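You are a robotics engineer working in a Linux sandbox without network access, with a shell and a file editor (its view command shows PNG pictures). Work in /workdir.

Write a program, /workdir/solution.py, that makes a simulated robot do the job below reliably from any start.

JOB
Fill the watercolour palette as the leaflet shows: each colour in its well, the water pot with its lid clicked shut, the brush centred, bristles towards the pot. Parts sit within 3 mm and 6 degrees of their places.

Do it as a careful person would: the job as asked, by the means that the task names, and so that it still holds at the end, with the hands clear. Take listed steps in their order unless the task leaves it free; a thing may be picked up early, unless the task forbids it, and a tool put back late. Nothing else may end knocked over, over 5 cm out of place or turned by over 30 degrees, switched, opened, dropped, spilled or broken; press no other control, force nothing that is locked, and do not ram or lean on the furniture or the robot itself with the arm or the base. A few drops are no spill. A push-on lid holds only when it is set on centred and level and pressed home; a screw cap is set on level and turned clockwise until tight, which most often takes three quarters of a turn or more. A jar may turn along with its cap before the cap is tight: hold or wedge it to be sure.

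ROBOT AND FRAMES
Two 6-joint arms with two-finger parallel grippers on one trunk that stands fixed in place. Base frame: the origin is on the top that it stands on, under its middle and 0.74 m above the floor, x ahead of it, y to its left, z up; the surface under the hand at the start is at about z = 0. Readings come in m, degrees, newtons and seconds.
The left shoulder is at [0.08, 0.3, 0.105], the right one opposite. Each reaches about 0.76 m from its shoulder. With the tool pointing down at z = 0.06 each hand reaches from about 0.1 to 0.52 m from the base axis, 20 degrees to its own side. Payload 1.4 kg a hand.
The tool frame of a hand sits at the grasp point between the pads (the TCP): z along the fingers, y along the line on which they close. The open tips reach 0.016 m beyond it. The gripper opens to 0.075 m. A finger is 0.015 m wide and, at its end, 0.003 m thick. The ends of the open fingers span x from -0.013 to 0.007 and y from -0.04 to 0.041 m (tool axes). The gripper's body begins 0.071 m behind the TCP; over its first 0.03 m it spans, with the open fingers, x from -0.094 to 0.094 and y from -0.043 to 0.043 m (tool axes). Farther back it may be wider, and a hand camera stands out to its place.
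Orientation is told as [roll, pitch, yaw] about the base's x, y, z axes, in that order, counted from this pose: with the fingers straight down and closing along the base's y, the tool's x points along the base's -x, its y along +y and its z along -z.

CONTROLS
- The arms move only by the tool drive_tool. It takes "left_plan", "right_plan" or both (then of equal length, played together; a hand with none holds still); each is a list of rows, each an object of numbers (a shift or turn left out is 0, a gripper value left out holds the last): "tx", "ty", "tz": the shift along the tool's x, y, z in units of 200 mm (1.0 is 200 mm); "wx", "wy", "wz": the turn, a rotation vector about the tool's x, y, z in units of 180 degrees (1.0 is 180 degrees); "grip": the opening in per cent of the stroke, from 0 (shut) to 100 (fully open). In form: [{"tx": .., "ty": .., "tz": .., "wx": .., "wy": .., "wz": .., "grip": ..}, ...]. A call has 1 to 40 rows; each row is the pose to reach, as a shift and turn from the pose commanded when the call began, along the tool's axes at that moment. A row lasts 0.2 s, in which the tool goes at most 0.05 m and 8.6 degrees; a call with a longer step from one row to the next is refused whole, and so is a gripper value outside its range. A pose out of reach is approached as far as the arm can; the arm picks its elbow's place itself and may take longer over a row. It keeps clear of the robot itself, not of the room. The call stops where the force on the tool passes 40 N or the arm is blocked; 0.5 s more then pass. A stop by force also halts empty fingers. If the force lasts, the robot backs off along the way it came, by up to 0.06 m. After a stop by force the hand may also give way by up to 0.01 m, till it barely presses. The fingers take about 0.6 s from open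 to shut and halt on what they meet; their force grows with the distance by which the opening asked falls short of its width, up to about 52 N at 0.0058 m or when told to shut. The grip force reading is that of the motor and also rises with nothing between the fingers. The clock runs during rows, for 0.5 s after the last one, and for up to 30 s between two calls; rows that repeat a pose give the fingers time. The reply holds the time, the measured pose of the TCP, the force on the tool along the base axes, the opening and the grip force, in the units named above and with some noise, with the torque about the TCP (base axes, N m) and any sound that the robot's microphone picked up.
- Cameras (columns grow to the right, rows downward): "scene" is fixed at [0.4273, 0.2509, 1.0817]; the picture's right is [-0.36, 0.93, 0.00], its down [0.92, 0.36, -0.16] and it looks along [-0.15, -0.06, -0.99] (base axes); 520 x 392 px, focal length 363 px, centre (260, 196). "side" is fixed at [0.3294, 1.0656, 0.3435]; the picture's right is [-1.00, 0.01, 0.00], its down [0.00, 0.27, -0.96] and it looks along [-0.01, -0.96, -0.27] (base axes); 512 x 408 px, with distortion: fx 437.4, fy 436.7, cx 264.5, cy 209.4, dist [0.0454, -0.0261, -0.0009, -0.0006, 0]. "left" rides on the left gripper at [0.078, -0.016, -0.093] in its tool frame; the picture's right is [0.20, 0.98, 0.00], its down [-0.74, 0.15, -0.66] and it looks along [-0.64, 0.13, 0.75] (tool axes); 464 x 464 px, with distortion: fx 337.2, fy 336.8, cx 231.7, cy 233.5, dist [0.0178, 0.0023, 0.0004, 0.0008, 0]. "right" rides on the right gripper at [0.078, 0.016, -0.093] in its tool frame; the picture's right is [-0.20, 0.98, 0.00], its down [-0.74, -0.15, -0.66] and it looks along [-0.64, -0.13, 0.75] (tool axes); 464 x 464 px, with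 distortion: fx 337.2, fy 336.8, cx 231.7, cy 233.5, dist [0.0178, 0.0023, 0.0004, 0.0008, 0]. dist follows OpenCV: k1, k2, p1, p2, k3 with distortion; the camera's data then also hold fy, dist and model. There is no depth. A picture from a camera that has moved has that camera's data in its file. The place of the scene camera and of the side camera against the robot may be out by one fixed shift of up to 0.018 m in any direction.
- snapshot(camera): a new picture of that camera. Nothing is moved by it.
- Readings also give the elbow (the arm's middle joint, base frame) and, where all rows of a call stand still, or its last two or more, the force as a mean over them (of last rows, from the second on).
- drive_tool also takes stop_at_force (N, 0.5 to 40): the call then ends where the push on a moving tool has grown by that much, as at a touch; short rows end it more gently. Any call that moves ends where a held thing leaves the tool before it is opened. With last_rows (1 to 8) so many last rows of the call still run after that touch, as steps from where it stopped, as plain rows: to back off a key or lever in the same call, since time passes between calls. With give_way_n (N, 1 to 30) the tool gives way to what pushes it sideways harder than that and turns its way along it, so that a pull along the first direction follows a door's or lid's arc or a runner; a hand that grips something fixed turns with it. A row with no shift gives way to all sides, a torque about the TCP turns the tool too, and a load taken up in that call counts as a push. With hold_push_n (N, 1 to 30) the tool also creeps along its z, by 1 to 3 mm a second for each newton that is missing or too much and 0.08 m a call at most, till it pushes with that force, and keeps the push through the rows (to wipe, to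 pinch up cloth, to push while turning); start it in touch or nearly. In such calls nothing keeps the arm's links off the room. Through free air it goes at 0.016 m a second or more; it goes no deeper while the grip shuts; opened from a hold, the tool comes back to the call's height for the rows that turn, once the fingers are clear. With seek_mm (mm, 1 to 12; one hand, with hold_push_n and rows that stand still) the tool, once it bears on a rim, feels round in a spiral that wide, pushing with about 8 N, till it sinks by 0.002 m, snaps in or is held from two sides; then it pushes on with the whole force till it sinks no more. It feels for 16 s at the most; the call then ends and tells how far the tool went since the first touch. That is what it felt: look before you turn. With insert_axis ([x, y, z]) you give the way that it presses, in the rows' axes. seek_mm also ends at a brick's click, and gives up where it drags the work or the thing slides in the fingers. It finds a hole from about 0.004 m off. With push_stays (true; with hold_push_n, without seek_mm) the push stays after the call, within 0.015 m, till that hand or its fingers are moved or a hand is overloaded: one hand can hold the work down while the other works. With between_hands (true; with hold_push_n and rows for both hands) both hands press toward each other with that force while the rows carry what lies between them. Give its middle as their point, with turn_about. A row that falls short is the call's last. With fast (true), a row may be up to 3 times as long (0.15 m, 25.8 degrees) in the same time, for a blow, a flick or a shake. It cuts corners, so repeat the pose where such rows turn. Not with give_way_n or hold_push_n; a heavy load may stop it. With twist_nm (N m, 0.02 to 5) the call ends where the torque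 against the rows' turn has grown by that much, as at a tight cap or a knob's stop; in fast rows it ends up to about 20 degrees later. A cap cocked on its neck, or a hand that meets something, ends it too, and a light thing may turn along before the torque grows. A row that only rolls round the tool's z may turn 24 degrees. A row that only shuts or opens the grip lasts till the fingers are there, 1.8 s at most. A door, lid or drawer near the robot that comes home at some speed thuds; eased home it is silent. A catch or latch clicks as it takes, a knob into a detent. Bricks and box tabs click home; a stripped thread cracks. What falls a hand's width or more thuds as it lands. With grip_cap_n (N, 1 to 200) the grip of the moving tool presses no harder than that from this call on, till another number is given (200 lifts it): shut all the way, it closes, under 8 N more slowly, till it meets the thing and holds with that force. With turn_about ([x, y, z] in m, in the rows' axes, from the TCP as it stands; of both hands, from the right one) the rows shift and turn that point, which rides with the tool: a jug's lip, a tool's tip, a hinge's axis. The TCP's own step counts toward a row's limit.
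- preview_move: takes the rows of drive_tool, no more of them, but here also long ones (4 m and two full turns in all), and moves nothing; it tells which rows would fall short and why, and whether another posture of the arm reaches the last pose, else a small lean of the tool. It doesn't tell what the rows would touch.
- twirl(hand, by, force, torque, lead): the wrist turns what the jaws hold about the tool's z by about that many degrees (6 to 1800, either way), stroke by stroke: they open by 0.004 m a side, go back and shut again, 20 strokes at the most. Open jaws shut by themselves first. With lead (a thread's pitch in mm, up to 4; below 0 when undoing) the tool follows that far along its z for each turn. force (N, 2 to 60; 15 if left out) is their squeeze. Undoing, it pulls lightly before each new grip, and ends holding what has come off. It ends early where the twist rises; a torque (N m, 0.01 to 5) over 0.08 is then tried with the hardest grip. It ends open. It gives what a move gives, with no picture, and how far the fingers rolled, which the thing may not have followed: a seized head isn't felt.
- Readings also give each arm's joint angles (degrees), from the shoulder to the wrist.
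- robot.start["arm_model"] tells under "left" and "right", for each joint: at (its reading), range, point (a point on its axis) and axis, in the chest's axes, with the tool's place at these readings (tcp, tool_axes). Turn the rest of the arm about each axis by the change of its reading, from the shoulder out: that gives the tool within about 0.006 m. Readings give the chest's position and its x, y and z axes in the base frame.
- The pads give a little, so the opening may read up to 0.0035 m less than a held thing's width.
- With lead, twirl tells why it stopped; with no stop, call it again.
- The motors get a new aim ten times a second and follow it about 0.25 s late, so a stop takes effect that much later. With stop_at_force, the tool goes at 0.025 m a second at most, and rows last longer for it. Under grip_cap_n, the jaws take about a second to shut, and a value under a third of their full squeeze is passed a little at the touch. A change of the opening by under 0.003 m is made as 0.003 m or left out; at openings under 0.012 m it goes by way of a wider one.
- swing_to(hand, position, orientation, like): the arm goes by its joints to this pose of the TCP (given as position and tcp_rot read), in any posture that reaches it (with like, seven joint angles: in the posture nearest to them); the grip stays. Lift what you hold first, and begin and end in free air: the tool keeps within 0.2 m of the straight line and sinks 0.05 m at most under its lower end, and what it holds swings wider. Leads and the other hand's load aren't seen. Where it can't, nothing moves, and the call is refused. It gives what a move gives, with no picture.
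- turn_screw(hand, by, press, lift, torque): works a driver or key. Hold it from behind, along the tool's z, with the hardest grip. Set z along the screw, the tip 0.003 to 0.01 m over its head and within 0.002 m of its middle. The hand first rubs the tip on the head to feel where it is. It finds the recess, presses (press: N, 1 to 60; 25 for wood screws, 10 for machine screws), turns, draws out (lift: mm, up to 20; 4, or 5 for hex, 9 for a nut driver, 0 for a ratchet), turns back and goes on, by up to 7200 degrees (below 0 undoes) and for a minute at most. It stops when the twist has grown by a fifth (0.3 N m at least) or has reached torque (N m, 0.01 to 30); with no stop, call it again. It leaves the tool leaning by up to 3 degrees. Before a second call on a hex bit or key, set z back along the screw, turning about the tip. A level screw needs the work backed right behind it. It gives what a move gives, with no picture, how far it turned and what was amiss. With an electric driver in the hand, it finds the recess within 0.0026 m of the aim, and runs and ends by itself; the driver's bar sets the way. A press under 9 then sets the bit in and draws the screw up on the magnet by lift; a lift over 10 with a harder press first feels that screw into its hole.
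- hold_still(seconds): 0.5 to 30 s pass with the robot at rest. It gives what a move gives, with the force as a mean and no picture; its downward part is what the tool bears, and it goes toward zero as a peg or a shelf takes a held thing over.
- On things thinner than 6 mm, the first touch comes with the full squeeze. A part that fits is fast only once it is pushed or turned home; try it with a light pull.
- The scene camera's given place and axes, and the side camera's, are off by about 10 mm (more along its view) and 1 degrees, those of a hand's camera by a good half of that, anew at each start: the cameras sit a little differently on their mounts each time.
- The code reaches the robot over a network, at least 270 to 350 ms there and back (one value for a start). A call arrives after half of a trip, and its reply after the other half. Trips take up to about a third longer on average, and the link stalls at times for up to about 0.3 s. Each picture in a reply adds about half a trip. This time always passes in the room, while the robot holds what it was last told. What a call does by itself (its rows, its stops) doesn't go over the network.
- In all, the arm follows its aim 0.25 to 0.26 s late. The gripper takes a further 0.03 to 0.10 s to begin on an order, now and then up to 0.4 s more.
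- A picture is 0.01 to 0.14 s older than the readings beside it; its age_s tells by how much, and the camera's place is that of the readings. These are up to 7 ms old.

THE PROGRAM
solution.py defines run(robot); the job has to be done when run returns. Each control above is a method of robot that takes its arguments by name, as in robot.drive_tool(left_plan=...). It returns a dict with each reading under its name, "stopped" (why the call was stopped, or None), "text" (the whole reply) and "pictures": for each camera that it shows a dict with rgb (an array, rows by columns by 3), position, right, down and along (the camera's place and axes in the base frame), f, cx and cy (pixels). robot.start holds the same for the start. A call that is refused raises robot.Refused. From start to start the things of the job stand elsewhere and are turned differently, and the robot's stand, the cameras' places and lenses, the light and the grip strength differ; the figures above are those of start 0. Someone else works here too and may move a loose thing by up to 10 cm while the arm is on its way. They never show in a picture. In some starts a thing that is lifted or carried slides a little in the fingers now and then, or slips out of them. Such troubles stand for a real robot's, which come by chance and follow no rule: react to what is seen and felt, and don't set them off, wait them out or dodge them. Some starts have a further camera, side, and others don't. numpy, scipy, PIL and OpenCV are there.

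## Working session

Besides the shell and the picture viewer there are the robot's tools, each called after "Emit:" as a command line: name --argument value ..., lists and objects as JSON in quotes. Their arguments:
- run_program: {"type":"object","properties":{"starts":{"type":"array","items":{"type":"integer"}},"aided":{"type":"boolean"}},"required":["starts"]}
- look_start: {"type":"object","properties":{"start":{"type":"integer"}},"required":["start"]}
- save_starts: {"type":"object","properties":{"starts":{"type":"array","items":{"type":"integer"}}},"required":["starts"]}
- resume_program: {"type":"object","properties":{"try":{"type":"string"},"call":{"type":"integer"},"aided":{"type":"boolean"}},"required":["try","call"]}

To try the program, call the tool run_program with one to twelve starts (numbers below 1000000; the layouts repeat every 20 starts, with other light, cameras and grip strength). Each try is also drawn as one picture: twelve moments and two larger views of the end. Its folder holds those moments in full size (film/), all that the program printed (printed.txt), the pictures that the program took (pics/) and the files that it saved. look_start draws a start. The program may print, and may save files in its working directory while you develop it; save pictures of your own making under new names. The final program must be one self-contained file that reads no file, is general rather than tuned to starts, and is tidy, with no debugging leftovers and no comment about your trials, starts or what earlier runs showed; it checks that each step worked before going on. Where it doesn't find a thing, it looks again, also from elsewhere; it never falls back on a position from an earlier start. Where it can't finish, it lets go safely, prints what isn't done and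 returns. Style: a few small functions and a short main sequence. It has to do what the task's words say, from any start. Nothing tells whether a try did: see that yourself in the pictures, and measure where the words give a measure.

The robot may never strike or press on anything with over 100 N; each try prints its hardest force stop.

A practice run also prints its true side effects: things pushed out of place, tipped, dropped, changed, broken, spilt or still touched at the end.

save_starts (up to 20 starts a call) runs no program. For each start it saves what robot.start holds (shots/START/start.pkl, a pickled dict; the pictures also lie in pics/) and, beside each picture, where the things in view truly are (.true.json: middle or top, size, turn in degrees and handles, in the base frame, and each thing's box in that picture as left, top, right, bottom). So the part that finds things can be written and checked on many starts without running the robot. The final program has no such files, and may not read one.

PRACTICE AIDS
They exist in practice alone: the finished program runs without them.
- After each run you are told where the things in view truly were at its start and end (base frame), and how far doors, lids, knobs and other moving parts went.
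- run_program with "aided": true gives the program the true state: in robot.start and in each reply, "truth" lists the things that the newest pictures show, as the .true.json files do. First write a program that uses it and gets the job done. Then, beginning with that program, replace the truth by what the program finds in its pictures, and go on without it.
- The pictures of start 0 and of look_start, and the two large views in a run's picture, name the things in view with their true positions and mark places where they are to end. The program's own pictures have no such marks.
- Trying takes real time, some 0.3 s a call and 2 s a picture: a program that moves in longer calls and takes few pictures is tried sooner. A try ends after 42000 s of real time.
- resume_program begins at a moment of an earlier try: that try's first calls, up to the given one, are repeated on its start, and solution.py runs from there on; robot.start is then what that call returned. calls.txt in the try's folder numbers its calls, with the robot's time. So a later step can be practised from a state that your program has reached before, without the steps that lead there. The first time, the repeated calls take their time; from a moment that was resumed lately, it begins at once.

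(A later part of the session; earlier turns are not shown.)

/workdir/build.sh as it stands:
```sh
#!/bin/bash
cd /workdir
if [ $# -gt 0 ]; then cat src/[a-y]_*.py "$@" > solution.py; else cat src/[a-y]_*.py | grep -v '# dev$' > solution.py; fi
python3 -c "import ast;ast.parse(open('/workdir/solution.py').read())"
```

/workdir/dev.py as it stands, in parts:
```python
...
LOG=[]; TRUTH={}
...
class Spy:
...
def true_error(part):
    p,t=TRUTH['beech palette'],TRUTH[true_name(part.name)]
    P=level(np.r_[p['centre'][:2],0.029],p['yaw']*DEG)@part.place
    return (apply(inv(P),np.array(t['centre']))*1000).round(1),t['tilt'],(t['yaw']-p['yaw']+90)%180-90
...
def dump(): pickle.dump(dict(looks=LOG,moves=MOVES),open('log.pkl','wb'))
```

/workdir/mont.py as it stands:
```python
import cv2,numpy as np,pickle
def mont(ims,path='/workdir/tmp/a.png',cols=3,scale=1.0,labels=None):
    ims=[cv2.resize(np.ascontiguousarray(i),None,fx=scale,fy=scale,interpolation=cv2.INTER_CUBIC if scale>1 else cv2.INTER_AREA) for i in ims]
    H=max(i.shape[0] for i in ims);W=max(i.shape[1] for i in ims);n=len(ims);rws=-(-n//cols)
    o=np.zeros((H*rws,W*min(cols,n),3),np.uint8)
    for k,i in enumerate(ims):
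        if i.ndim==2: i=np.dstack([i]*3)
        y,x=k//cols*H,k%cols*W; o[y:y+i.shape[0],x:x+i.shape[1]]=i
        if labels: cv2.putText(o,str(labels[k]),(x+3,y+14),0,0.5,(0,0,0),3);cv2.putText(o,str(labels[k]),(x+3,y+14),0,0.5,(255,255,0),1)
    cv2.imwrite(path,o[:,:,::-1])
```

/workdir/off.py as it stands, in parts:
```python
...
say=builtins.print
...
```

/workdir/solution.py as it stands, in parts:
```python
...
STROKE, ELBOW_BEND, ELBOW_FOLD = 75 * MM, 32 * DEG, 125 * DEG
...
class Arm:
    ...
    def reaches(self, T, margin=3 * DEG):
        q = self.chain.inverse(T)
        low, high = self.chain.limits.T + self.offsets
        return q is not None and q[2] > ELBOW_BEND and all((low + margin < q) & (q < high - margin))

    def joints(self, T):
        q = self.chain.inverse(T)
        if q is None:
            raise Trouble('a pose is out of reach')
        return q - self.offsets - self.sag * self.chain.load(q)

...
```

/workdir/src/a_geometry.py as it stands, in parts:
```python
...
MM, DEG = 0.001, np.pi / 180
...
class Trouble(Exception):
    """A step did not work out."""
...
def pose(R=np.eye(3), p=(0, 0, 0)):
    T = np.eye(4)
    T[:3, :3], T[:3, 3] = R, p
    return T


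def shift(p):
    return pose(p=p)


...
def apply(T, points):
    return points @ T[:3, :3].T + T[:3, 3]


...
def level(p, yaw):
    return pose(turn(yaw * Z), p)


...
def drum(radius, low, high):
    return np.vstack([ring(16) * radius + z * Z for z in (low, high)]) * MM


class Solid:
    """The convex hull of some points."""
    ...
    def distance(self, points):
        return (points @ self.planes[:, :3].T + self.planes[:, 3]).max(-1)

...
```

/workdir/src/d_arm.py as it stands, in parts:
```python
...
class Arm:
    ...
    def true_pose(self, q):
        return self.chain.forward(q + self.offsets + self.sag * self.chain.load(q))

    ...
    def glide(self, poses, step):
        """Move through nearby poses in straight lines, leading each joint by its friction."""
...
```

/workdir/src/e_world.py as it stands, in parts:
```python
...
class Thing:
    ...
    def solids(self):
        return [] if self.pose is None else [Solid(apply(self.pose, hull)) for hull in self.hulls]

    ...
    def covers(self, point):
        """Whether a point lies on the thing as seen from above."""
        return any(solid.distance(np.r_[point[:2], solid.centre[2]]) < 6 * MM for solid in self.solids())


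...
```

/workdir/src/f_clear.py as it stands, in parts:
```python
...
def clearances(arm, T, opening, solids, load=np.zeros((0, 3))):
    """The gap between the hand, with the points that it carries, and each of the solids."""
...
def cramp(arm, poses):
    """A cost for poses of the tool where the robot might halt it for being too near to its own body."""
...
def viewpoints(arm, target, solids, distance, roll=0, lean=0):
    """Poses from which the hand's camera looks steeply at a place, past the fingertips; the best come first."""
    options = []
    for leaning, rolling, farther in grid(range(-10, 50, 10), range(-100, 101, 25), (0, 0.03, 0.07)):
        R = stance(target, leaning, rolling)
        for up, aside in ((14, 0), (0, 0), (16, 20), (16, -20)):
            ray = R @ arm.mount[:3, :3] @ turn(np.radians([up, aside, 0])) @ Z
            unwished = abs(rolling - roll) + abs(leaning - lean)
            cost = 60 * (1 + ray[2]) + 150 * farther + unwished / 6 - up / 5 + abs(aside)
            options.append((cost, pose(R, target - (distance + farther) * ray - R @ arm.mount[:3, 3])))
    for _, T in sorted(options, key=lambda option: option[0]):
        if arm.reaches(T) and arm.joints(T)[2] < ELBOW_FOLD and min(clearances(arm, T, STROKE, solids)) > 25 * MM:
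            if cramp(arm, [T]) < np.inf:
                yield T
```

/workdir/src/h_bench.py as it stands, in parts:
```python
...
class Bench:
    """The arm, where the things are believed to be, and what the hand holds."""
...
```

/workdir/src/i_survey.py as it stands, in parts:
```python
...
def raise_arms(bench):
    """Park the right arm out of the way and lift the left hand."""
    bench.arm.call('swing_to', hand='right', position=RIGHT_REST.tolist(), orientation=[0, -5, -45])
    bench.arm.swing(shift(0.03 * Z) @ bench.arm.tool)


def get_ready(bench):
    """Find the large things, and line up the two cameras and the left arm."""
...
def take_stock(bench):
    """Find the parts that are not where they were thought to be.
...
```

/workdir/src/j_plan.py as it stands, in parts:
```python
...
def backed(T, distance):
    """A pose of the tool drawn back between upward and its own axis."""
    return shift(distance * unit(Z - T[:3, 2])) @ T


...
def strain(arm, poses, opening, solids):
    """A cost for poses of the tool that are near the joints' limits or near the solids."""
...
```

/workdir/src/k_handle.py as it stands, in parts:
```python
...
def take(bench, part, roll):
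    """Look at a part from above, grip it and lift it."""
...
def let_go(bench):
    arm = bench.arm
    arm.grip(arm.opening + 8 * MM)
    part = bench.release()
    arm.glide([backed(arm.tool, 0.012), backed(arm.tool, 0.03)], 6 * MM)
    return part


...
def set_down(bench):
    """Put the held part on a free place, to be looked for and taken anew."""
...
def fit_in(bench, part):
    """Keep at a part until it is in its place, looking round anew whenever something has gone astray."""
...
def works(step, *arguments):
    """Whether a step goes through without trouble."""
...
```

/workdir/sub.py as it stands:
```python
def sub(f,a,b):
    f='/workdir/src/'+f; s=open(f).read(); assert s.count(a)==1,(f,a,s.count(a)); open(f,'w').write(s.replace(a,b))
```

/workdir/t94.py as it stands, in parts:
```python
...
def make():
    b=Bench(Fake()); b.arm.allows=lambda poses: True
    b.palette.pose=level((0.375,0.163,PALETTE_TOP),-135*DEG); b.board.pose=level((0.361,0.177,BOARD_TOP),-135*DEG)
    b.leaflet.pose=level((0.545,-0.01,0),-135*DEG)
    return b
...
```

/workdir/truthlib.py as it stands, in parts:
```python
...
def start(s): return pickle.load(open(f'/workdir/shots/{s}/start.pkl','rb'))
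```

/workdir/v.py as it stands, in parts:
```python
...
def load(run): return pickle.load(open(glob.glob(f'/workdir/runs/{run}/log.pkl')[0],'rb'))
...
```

```bash
cd /workdir; cat > x17.py <<'EOF'
# practice only: leave pans beside the trunk, then let the program find them and put them in
import builtins, traceback
LINES=[]
def print(*a):
    s=' '.join(str(x) for x in a); LINES.append(s)
def stray(bench,part,rng,low,high):
    take(bench,part,0); solids=bench.solids(part); others=bench.solids(part,bench.board)[1:]
    for _ in range(1500):
        p=np.r_[rng.uniform(low,high),0.007]; T=level(p,rng.uniform(0,2*np.pi))
        if bench.board.covers(p) or min(s.distance(apply(T,part.outside)).min() for s in others)<0.006: continue
        poses=[backed(T@inv(bench.grasp),b) for b in (0.035,0)]
        if strain(bench.arm,poses,bench.arm.opening+8*MM,solids)<8 and cramp(bench.arm,poses)==0 and works(bench.travel,poses[0]):
            bench.arm.glide([shift(h*MM*Z)@poses[1] for h in (8,-1)],3*MM); let_go(bench); return
    set_down(bench); raise Trouble('no place')
def run(robot):
    try:
        bench=Bench(Spy(robot)); raise_arms(bench); get_ready(bench); take_stock(bench); print('--- stock t',bench.arm.reply['t'])
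        rng=np.random.default_rng(int(robot.start['left_position'][1]*1e5))
        natural=norm(np.array(TRUTH['orange watercolour pan']['centre'][:2])-[0.125,-0.04])<0.003
        W=((0.055,-0.17),(0.09,-0.08)); L=((0.02,0.09),(0.07,0.2))
        for index,region in [(0,None),(1,None),(2,None),(7,W)] if natural else [(2,W),(0,W),(5,L),(7,W)]:
            part=bench.parts[index]; bench.grasps_tried=[]
            if part.pose is None: works(take_stock,bench)
            if part.pose is None: continue
            old=part.pose
            if region and works(stray,bench,part,rng,*region):
                print('--- left',part.name,part.pose[:2,3]*1000,'t',bench.arm.reply['t'],'look',len(LOG))
                part.pose,part.released=old,None
            fit_in(bench,part); works(bench.view,apply(bench.palette.pose,part.place[:3,3]),0.17)
            print('== done',part.name,part.done,bench.arm.reply['t'],true_error(part))
    except Exception: print(traceback.format_exc())
    finally:
        dump(); open('log.txt','w').write('\n'.join(LINES)+'\n')
        builtins.print('\n'.join([l[:110] for l in LINES if l.startswith(('---','==','Trace','  File','attempt','stray'))])[:1600])
EOF
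./build.sh dev.py x17.py
```

```text
(no output)
```

Emit:
run_program --starts '[127,18,4,11]' --aided true

```text
start 127: the program ran to its end; ended at 570 s after 231 calls; force stops 0; side effects: none; picture: runs/038_start127/film.png
truly, at the start (base frame, m): beech palette middle [0.375, 0.166, 0.028], turned -136.0 degrees; white watercolour pan middle [0.224, 0.015, 0.016], turned -86.0 degrees; yellow watercolour pan middle [0.655, 0.3, 0.016], turned -76.0 degrees; orange watercolour pan middle [0.125, -0.04, 0.015], turned -67.0 degrees; red watercolour pan middle [0.471, 0.287, 0.016], turned -136.0 degrees; pink watercolour pan middle [0.514, 0.411, 0.016], turned 78.0 degrees; purple watercolour pan middle [0.195, 0.102, 0.016], turned 97.0 degrees; blue watercolour pan middle [0.449, 0.401, 0.016], turned 7.0 degrees; green watercolour pan middle [0.097, 0.029, 0.016], turned -120.0 degrees; brown watercolour pan middle [0.626, 0.393, 0.012], turned -2.0 degrees; black watercolour pan middle [0.571, 0.214, 0.016], turned 68.0 degrees; steel water pot middle [0.282, -0.012, 0.027], turned -136.0 degrees; wash brush middle [0.291, 0.253, 0.022], turned -136.0 degrees; teal pot lid middle [0.193, -0.096, 0.015], turned -78.0 degrees; watercolour board middle [0.361, 0.181, 0.009], turned -136.0 degrees; watercolour palette leaflet middle [0.558, -0.005, 0.133], turned -133.0 degrees
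truly, at the end (base frame, m): beech palette middle [0.375, 0.166, 0.028], turned -136.0 degrees; white watercolour pan middle [0.476, 0.201, 0.03], turned -136.0 degrees; yellow watercolour pan middle [0.45, 0.175, 0.03], turned -137.0 degrees; orange watercolour pan middle [0.424, 0.151, 0.03], turned 44.0 degrees; red watercolour pan middle [0.471, 0.287, 0.016], turned -136.0 degrees; pink watercolour pan middle [0.514, 0.41, 0.016], turned 78.0 degrees; purple watercolour pan middle [0.195, 0.102, 0.016], turned 97.0 degrees; blue watercolour pan middle [0.449, 0.401, 0.016], turned 7.0 degrees; green watercolour pan middle [0.385, 0.192, 0.03], turned -136.0 degrees; brown watercolour pan middle [0.626, 0.393, 0.012], turned -2.0 degrees; black watercolour pan middle [0.571, 0.214, 0.016], turned 68.0 degrees; steel water pot middle [0.282, -0.012, 0.027], turned -136.0 degrees; wash brush middle [0.291, 0.253, 0.022], turned -136.0 degrees; teal pot lid middle [0.193, -0.096, 0.015], turned -78.0 degrees; watercolour board middle [0.361, 0.181, 0.009], turned -136.0 degrees; watercolour palette leaflet middle [0.558, -0.005, 0.133], turned -133.0 degrees
--- stock t 184.6
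attempt: the white pan did not go in
== done white pan True 280.2 (array([-0.5, -0. , -0. ]), 0, 0.0)
== done yellow pan True 334.9 (array([ 0.3,  0.6, -0. ]), 0, -1.0)
== done orange pan True 395.1 (array([-0.3, -0.2, -0. ]), 0, 0.0)
--- left green pan [  87.4 -136. ] t 450.6 look 63
attempt: the green pan is not where it was
== done green pan True 569.8 (array([-0.8, -0.8, -0. ]), 0, 0.0)

start 18: the program ran to its end; ended at 622 s after 409 calls; force stops 0; side effects: none; picture: runs/038_start18/film.png
truly, at the start (base frame, m): beech palette middle [0.375, 0.163, 0.028], turned -135.0 degrees; white watercolour pan middle [0.204, 0.025, 0.016], turned -52.0 degrees; yellow watercolour pan middle [0.534, 0.371, 0.016], turned 50.0 degrees; orange watercolour pan middle [0.128, -0.056, 0.013], turned -35.0 degrees; red watercolour pan middle [0.508, 0.325, 0.016], turned 145.0 degrees; pink watercolour pan middle [0.308, 0.489, 0.007], turned -172.0 degrees; purple watercolour pan middle [0.117, 0.069, 0.016], turned -138.0 degrees; blue watercolour pan middle [0.475, 0.438, 0.016], turned 137.0 degrees; green watercolour pan middle [0.103, 0.135, 0.007], turned -38.0 degrees; brown watercolour pan middle [0.617, 0.36, 0.016], turned -136.0 degrees; black watercolour pan middle [0.592, 0.226, 0.016], turned 174.0 degrees; steel water pot middle [0.289, 0.005, 0.027], turned 102.0 degrees; wash brush middle [0.288, 0.247, 0.022], turned -135.0 degrees; teal pot lid middle [0.198, -0.12, 0.014], turned 54.0 degrees; watercolour board middle [0.361, 0.177, 0.009], turned -135.0 degrees; watercolour palette leaflet middle [0.548, -0.01, 0.133], turned -135.0 degrees
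truly, at the end (base frame, m): beech palette middle [0.375, 0.163, 0.028], turned -135.0 degrees; white watercolour pan middle [0.475, 0.199, 0.03], turned 45.0 degrees; yellow watercolour pan middle [0.534, 0.371, 0.016], turned 50.0 degrees; orange watercolour pan middle [0.424, 0.149, 0.03], turned 46.0 degrees; red watercolour pan middle [0.508, 0.325, 0.016], turned 145.0 degrees; pink watercolour pan middle [0.308, 0.489, 0.007], turned -172.0 degrees; purple watercolour pan middle [0.435, 0.239, 0.03], turned 45.0 degrees; blue watercolour pan middle [0.475, 0.438, 0.016], turned 137.0 degrees; green watercolour pan middle [0.384, 0.188, 0.03], turned -135.0 degrees; brown watercolour pan middle [0.617, 0.36, 0.016], turned -136.0 degrees; black watercolour pan middle [0.592, 0.226, 0.016], turned 174.0 degrees; steel water pot middle [0.289, 0.005, 0.027], turned 102.0 degrees; wash brush middle [0.288, 0.247, 0.022], turned -135.0 degrees; teal pot lid middle [0.198, -0.12, 0.014], turned 54.0 degrees; watercolour board middle [0.361, 0.177, 0.009], turned -135.0 degrees; watercolour palette leaflet middle [0.548, -0.01, 0.133], turned -135.0 degrees
--- stock t 106.2
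--- left orange pan [ 89.6 -98.9] t 172.1 look 20
attempt: the orange pan is not where it was
== done orange pan True 250.3 (array([-0.2, -0.5, -0. ]), 0, 1.0)
stray: things lie otherwise than they seemed
== done white pan True 310.5 (array([ 0.3,  0.3, -0. ]), 0, 0.0)
--- left purple pan [ 40.7 148.5] t 352.4 look 48
attempt: the purple pan is not where it was
== done purple pan True 508.9 (array([ 0.3, -0.3, -0. ]), 0, 0.0)
stray: no place
== done green pan True 621.7 (array([ 0.5, -0.3, -0. ]), 0, 0.0)

start 4: the program ran to its end; ended at 663 s after 266 calls; force stops 0; side effects: none; picture: runs/038_start4/film.png
truly, at the start (base frame, m): beech palette middle [0.362, 0.126, 0.028], turned -136.0 degrees; white watercolour pan middle [0.223, -0.013, 0.016], turned 130.0 degrees; yellow watercolour pan middle [0.638, 0.313, 0.016], turned 86.0 degrees; orange watercolour pan middle [0.135, -0.075, 0.012], turned -72.0 degrees; red watercolour pan middle [0.489, 0.251, 0.016], turned 124.0 degrees; pink watercolour pan middle [0.433, 0.409, 0.016], turned 145.0 degrees; purple watercolour pan middle [0.153, 0.032, 0.016], turned -36.0 degrees; blue watercolour pan middle [0.381, 0.371, 0.016], turned 74.0 degrees; green watercolour pan middle [0.096, 0.079, 0.016], turned -138.0 degrees; brown watercolour pan middle [0.571, 0.391, 0.016], turned 50.0 degrees; black watercolour pan middle [0.556, 0.298, 0.016], turned 156.0 degrees; steel water pot middle [0.272, -0.045, 0.027], turned 63.0 degrees; wash brush middle [0.288, 0.247, 0.022], turned -135.0 degrees; teal pot lid middle [0.234, -0.134, 0.013], turned 7.0 degrees; watercolour board middle [0.361, 0.177, 0.009], turned -135.0 degrees; watercolour palette leaflet middle [0.529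, -0.038, 0.133], turned -135.0 degrees
truly, at the end (base frame, m): beech palette middle [0.362, 0.126, 0.028], turned -136.0 degrees; white watercolour pan middle [0.462, 0.16, 0.03], turned -137.0 degrees; yellow watercolour pan middle [0.638, 0.313, 0.016], turned 86.0 degrees; orange watercolour pan middle [0.411, 0.11, 0.03], turned 43.0 degrees; red watercolour pan middle [0.489, 0.251, 0.016], turned 124.0 degrees; pink watercolour pan middle [0.433, 0.409, 0.016], turned 145.0 degrees; purple watercolour pan middle [0.424, 0.2, 0.03], turned 43.0 degrees; blue watercolour pan middle [0.381, 0.371, 0.016], turned 74.0 degrees; green watercolour pan middle [0.372, 0.151, 0.03], turned -136.0 degrees; brown watercolour pan middle [0.571, 0.391, 0.016], turned 50.0 degrees; black watercolour pan middle [0.556, 0.298, 0.016], turned 156.0 degrees; steel water pot middle [0.246, -0.059, 0.027], turned 62.0 degrees; wash brush middle [0.288, 0.247, 0.022], turned -135.0 degrees; teal pot lid middle [0.234, -0.134, 0.012], turned 7.0 degrees; watercolour board middle [0.361, 0.177, 0.009], turned -135.0 degrees; watercolour palette leaflet middle [0.529, -0.038, 0.133], turned -135.0 degrees
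--- stock t 168.7
stray: no place
== done orange pan True 313.7 (array([ 0.4,  0.5, -0. ]), 0, -1.0)
stray: no place
== done white pan True 420.7 (array([ 0.2,  0.7, -0. ]), 0, -1.0)
--- left purple pan [ 69.5 103.2] t 457.3 look 64
attempt: the purple pan is not where it was
== done purple pan True 556.3 (array([ 0.5,  0.8, -0. ]), 0, -1.0)
stray: no place
== done green pan True 662.4 (array([-0.1, -0. , -0. ]), 0, 0.0)

start 11: the program ran to its end; ended at 1526 s after 2364 calls; force stops 0; side effects: none; picture: runs/038_start11/film.png
truly, at the start (base frame, m): beech palette middle [0.375, 0.163, 0.028], turned -135.0 degrees; white watercolour pan middle [0.124, -0.055, 0.013], turned 141.0 degrees; yellow watercolour pan middle [0.701, 0.299, 0.007], turned -48.0 degrees; orange watercolour pan middle [0.187, 0.015, 0.016], turned -142.0 degrees; red watercolour pan middle [0.613, 0.261, 0.016], turned -27.0 degrees; pink watercolour pan middle [0.395, 0.349, 0.016], turned 9.0 degrees; purple watercolour pan middle [0.194, 0.089, 0.016], turned -15.0 degrees; blue watercolour pan middle [0.447, 0.32, 0.016], turned -99.0 degrees; green watercolour pan middle [0.105, 0.189, 0.007], turned -7.0 degrees; brown watercolour pan middle [0.594, 0.414, 0.012], turned 16.0 degrees; black watercolour pan middle [0.558, 0.2, 0.016], turned 46.0 degrees; steel water pot middle [0.269, -0.016, 0.027], turned -166.0 degrees; wash brush middle [0.288, 0.247, 0.022], turned -135.0 degrees; teal pot lid middle [0.23, -0.074, 0.015], turned -135.0 degrees; watercolour board middle [0.361, 0.177, 0.009], turned -135.0 degrees; watercolour palette leaflet middle [0.544, -0.026, 0.133], turned -137.0 degrees
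truly, at the end (base frame, m): beech palette middle [0.375, 0.163, 0.028], turned -135.0 degrees; white watercolour pan middle [0.475, 0.199, 0.03], turned -135.0 degrees; yellow watercolour pan middle [0.701, 0.299, 0.007], turned -48.0 degrees; orange watercolour pan middle [0.424, 0.149, 0.03], turned -135.0 degrees; red watercolour pan middle [0.613, 0.261, 0.016], turned -27.0 degrees; pink watercolour pan middle [0.395, 0.349, 0.016], turned 9.0 degrees; purple watercolour pan middle [0.435, 0.24, 0.03], turned 45.0 degrees; blue watercolour pan middle [0.447, 0.32, 0.016], turned -99.0 degrees; green watercolour pan middle [0.384, 0.188, 0.03], turned 45.0 degrees; brown watercolour pan middle [0.594, 0.414, 0.012], turned 16.0 degrees; black watercolour pan middle [0.558, 0.2, 0.016], turned 46.0 degrees; steel water pot middle [0.269, -0.016, 0.027], turned -166.0 degrees; wash brush middle [0.288, 0.247, 0.022], turned -135.0 degrees; teal pot lid middle [0.23, -0.074, 0.015], turned -135.0 degrees; watercolour board middle [0.361, 0.177, 0.009], turned -135.0 degrees; watercolour palette leaflet middle [0.544, -0.026, 0.133], turned -137.0 degrees
--- stock t 156.9
stray: no place
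== done orange pan True 270.4 (array([ 0.5,  0.3, -0. ]), 0, 0.0)
--- left white pan [  88.3 -152.3] t 333.8 look 44
attempt: the white pan is not where it was
== done white pan True 442.8 (array([ 0.3,  0.3, -0. ]), 0, 0.0)
--- left purple pan [ 49.1 155.2] t 477.3 look 65
attempt: the purple pan is not where it was
attempt: the purple pan is not between the fingers
attempt: the purple pan is not between the fingers
attempt: the purple pan is not between the fingers
== done purple pan True 1365.4 (array([-0.4, -1. , -0. ]), 0, 0.0)
--- left green pan [  86.8 -118.3] t 1418.9 look 110
attempt: the green pan is not where it was
== done green pan True 1525.0 (array([ 0.5, -0.3, -0. ]), 0, 0.0)
```

```bash
cd /workdir; cp old/final_036.py solution.py
```

```text
(no output)
```

```bash
cd /workdir; python3 - <<'EOF'
import pickle,numpy as np
L=pickle.load(open('runs/038_start4/log.pkl','rb')); last=None
for i,l in enumerate(L['looks']):
    c=l['truth'].get('steel water pot',{}).get('centre')
    if c!=last: print(i,l['tag'],l['t'],c,np.round(l['tool'][:3,3],3)); last=c
EOF
grep -n 'STOP\|SOUND\|SHORT' runs/038_start*/log.txt | cut -c1-200; sed -n '/left purple/,/done purple/p' runs/038_start11/log.txt | cut -c1-150; cat v.py
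```

```text
0 find_mount 2.6 [0.272, -0.045, 0.027] [0.394 0.296 0.142]
9 view 72.2 [0.246, -0.059, 0.027] [0.543 0.303 0.096]
--- left purple pan [ 49.1 155.2] t 477.3 look 65
   #65 sees purple pan 0.02 [-0.9 -0.2  0.2 -0.6 -0.  -1.8]  
   mismatch 7.1
attempt: the purple pan is not where it was
palette 0.7727792280773457
board 0.8515113218821959
leaflet 0.9340924152152854
stock {'purple pan': 4.0}
   #70 sees purple pan 0.75 [-0.1 -0.4  0.3  0.  -0.6  0. ]  
   mismatch 0.7
take purple pan 20.3 (3, -5, (-20, 0), 0, 20)
   #71 sees purple pan 0.83 [-0.3  1.5  0.2 -0.2  1.5 -0.1]  
   mismatch 1.1
   #72 sees purple pan 0.81 [ 0.6 -0.2 -0.  -0.2  1.6  0.2]  
   mismatch 1.6
   #73 sees purple pan 0.80 [ 0.1  0.1 -0.3 -0.2  1.6 -0. ]  
   mismatch 1.6
attempt: the purple pan is not between the fingers
palette 0.7700772015314595
board 0.8511949730764754
leaflet 0.9350363574418644
stock {'purple pan': 4.3}
   #77 sees purple pan 0.80 [ 1.1 -0.8  0.7 -0.3  1.2  0.5]  
   mismatch 0.7
take purple pan 26.4 (3, -5, (-20, 0), 0, 20)
   #78 sees purple pan 0.83 [-0.7  2.2 -0.1 -0.   1.5 -0.2]  
   mismatch 1.1
   #79 sees purple pan 0.82 [ 0.3 -0.6  0.5 -0.2  1.7  0.1]  
   mismatch 1.6
   #80 sees purple pan 0.80 [ 0.3  0.3 -0.1 -0.2  1.7 -0.1]  
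   mismatch 1.7
groove 0.79 [49.1 49.6]
attempt: the purple pan is not between the fingers
palette 0.7719409806721218
board 0.8519842222502338
leaflet 0.9343366980355328
stock {'purple pan': 6.1}
   #84 sees purple pan 0.77 [ 0.9 -0.6  0.4 -0.2  1.7  0. ]  
   mismatch 0.7
take purple pan 34.7 (3, -5, (-20, 0), 0, 20)
   #85 sees purple pan 0.84 [-0.5  2.   0.6 -0.1  1.5 -0.2]  
   mismatch 1.0
   #86 sees purple pan 0.81 [ 0.3 -0.4 -0.2 -0.1  1.5  0.2]  
   mismatch 1.5
   #87 sees purple pan 0.80 [ 0.   0.5 -0.2 -0.1  1.7 -0.1]  
   mismatch 1.7
groove 0.79 [37.9 49. ]
attempt: the purple pan is not between the fingers
palette 0.7720037209447769
board 0.8523483647997111
leaflet 0.934646894868237
stock {'purple pan': 7.9}
   #94 sees purple pan 0.77 [-0.3  0.1  0.9  0.3  0.9  0.1]  
   mismatch 0.7
take purple pan 41.0 (0, 5, (0, -10), 0, 20)
   #95 sees purple pan 0.75 [-1.3  0.8 -0.7 -0.4 -0.2  0.1]  
   mismatch 1.3
   #96 sees purple pan 0.76 [ 0.6  0.2  0.  -0.6 -0.5 -0.1]  
   mismatch 2.5
   #97 sees purple pan 0.75 [-0.1 -0.  -0.  -0.7 -0.3 -0. ]  
   mismatch 3.2
groove 0.84 [17.7 15.1]
   #98 check_held purple pan 0.44 [-0.3 -0.2  0.4  0.5  1.4  1.1]  
way in 3.7
   #99 check_held purple pan 0.50 [-0.5  0.5  1.3 -1.   1.7  1.3]  
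   #99 check_palette palette 0.74 [ 0.  -1.4 -0.7  0.1 -0.1  0.2]  
   #100 check_held purple pan 0.65 [ 0.1 -0.2 -0.7  0.4  1.3  0.3] in palette [ 1.7  0.2 12.2]
   #100 check_palette palette 0.68 [ 0.1  0.5  0.2  0.   0.2 -0. ]  
   #101 check_held purple pan 0.55 [ 0.3 -0.2 -0.4 -0.2  1.9 -0.3] in palette [ 1.   1.1 13.9]
   #101 check_palette palette 0.67 [ 0.6  0.3  0.   0.1  0.  -0.1]  
   #102 check_held purple pan 0.63 [ 0.  -0.1 -0.2 -0.2  1.8 -0.8] in palette [ 1.   0.7 14.8]
   #102 check_palette palette 0.68 [-0.2 -0.4 -0.2  0.   0.   0.1]  
   height 1.4
   #103 check_palette palette 0.69 [ 0.8  0.4  0.5 -0.1 -0.  -0.2]  
   #103 sees purple pan 0.84 [-0.7 -0.6  1.1  0.4  1.2  0.2] in palette [-0.7 -0.6  1.1]
   mismatch 2.6
home? purple pan [-0.7 -0.6  1.1 -0.2 -0.1  0.2]
== done purple pan True 1365.4 (array([-0.4, -1. , -0. ]), 0, 0.0)
import sys,glob,pickle,cv2,numpy as np
from mont import mont
def load(run): return pickle.load(open(glob.glob(f'/workdir/runs/{run}/log.pkl')[0],'rb'))
def show(run,idx,cols=4,scale=0.8,crop=None):
    L=load(run); L=L['looks'] if isinstance(L,dict) else L; ims=[];lab=[]
    for i in idx:
        l=L[i]; im=cv2.imdecode(l['jpg'],1); k=max(scale,1); im=cv2.resize(im,None,fx=k,fy=k,interpolation=cv2.INTER_CUBIC)
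        for f,col in zip(l['fits'],[(0,255,0),(0,0,255),(255,0,255),(0,255,255)]*30):
            for u in (f['px']+0.5)*k-0.5: cv2.circle(im,tuple((u*16).round().astype(int)),13,col,-1,cv2.LINE_AA,4)
        if crop: im=im[int(crop[1]*k):int(crop[3]*k),int(crop[0]*k):int(crop[2]*k)]
        ims.append(im); lab.append(f"{i} {l['tag']} "+' '.join(f"{f['name'][:4]} {f['score']:.2f}" for f in l['fits'][:3]))
    mont(ims,cols=cols,labels=lab,scale=min(scale,1))
if __name__=='__main__':
    a=sys.argv; idx=eval('np.r_['+a[2]+']'); show(a[1],idx,int(a[3]) if len(a)>3 else 4,float(a[4]) if len(a)>4 else 0.8,eval(a[5]) if len(a)>5 else None)
```

```bash
cd /workdir; cat > t97.py <<'EOF'
from t94 import *
for f in sorted(glob.glob('runs/*_start4/log.pkl')):
    L=pickle.load(open(f,'rb'))
    if not isinstance(L,dict): continue
    cs=[(i,l['t'],l['truth'].get('steel water pot',{}).get('centre')) for i,l in enumerate(L['looks'][:25])]
    say(f,[c for c,p in zip(cs,[(0,0,0)]+cs) if c[2]!=p[2]])
L=pickle.load(open('runs/038_start4/log.pkl','rb')); b=make(); arm=b.arm
pot=[Solid(drum(22,-18,18)+[0.272,-0.045,0.027])]
for m in L['moves']:
    if m['t']>75: break
    say(m['tag'],m['look'],m['t'],'least gap to pot, mm',round(1000*min(min(1,clearances(arm,arm.true_pose(q),0.075,pot).min()) for q in m['postures'])))
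EOF
python3 t97.py; python3 v.py 038_start4 1:9 4 0.7
```

```text
runs/015_start4/log.pkl [(0, 13.4, [0.272, -0.045, 0.027])]
runs/038_start4/log.pkl [(0, 2.6, [0.272, -0.045, 0.027]), (9, 72.2, [0.246, -0.059, 0.027])]
travel 1 7.5 least gap to pot, mm 1000
travel 1 14.4 least gap to pot, mm 115
travel 2 19.8 least gap to pot, mm 113
travel 3 25.5 least gap to pot, mm 101
travel 4 29.3 least gap to pot, mm 97
travel 5 35.0 least gap to pot, mm 98
travel 6 39.7 least gap to pot, mm 112
travel 7 46.3 least gap to pot, mm 86
travel 8 53.6 least gap to pot, mm 101
travel 8 62.4 least gap to pot, mm 37
travel 9 72.2 least gap to pot, mm 36
```

View /workdir/tmp/a.png

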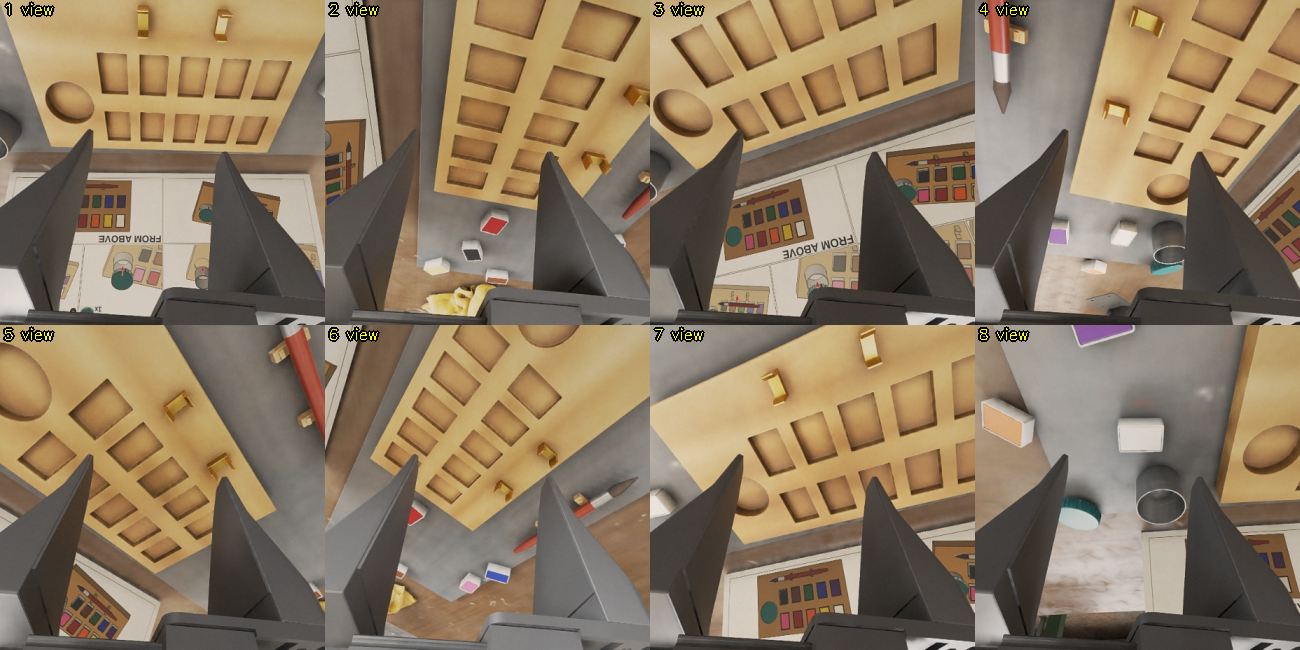

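```bash
cd /workdir; python3 - <<'EOF'
from sub import sub
sub('f_clear.py','''        if arm.reaches(T) and arm.joints(T)[2] < ELBOW_FOLD and min(clearances(arm, T, STROKE, solids)) > 25 * MM:
            if cramp(arm, [T]) < np.inf:
                yield T
''','''        easy = arm.reaches(T) and arm.joints(T)[2] < ELBOW_FOLD
        if easy and min(clearances(arm, T, STROKE, solids)) > 25 * MM and cramp(arm, [T]) < np.inf:
            yield T
''')
EOF
./build.sh; awk 'length>120{print FILENAME": "FNR": "length}' solution.py; diff old/final_036.py solution.py; cp solution.py old/final_039.py; rm -rf old/src_039; cp -r src old/src_039; ls runs | grep -c 'start\(147\|138\|144\|151\|143\|140\|141\|146\|150\|152\|157\|149\)$'
```

```text
849c849
< # The table, the trunk, the left arm's base and the right arm at rest.
---
> # The table, the trunk's foot, the left arm's base, the trunk with what lies behind it, and the right arm at rest.
852c852
<     np.vstack([drum(32, 0, 800), drum(65, 0, 400) + RIGHT_BASE]),
---
>     np.vstack([drum(32, 0, 800), drum(32, 0, 400) + RIGHT_BASE * Y]),
874a875,884
> def cramp(arm, poses):
>     """A cost for poses of the tool where the robot might halt it for being too near to its own body."""
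>     last = poses[-1]
>     if arm.joints(last)[2] < ELBOW_FOLD - 3 * DEG and norm(last[:2, 3]) > 0.22:
>         return 0
>     if not arm.allows(poses):
>         return np.inf
>     return 0 if arm.allows(poses + [shift(-8 * MM * Z - 6 * MM * outward(last[:3, 3])) @ last]) else 15
> 
> 
930c940,941
<         if arm.reaches(T) and arm.joints(T)[2] < ELBOW_FOLD and min(clearances(arm, T, STROKE, solids)) > 25 * MM:
---
>         easy = arm.reaches(T) and arm.joints(T)[2] < ELBOW_FOLD
>         if easy and min(clearances(arm, T, STROKE, solids)) > 25 * MM and cramp(arm, [T]) < np.inf:
1343,1352d1353
< 
< 
< def cramp(arm, poses):
<     """A cost for poses of the tool where the robot might halt it for being too near to its own body."""
<     last = poses[-1]
<     if arm.joints(last)[2] < ELBOW_FOLD - 3 * DEG and norm(last[:2, 3]) > 0.22:
<         return 0
<     if not arm.allows(poses):
<         return np.inf
<     return 0 if arm.allows(poses + [shift(-8 * MM * Z - 6 * MM * outward(last[:3, 3])) @ last]) else 15
0
```

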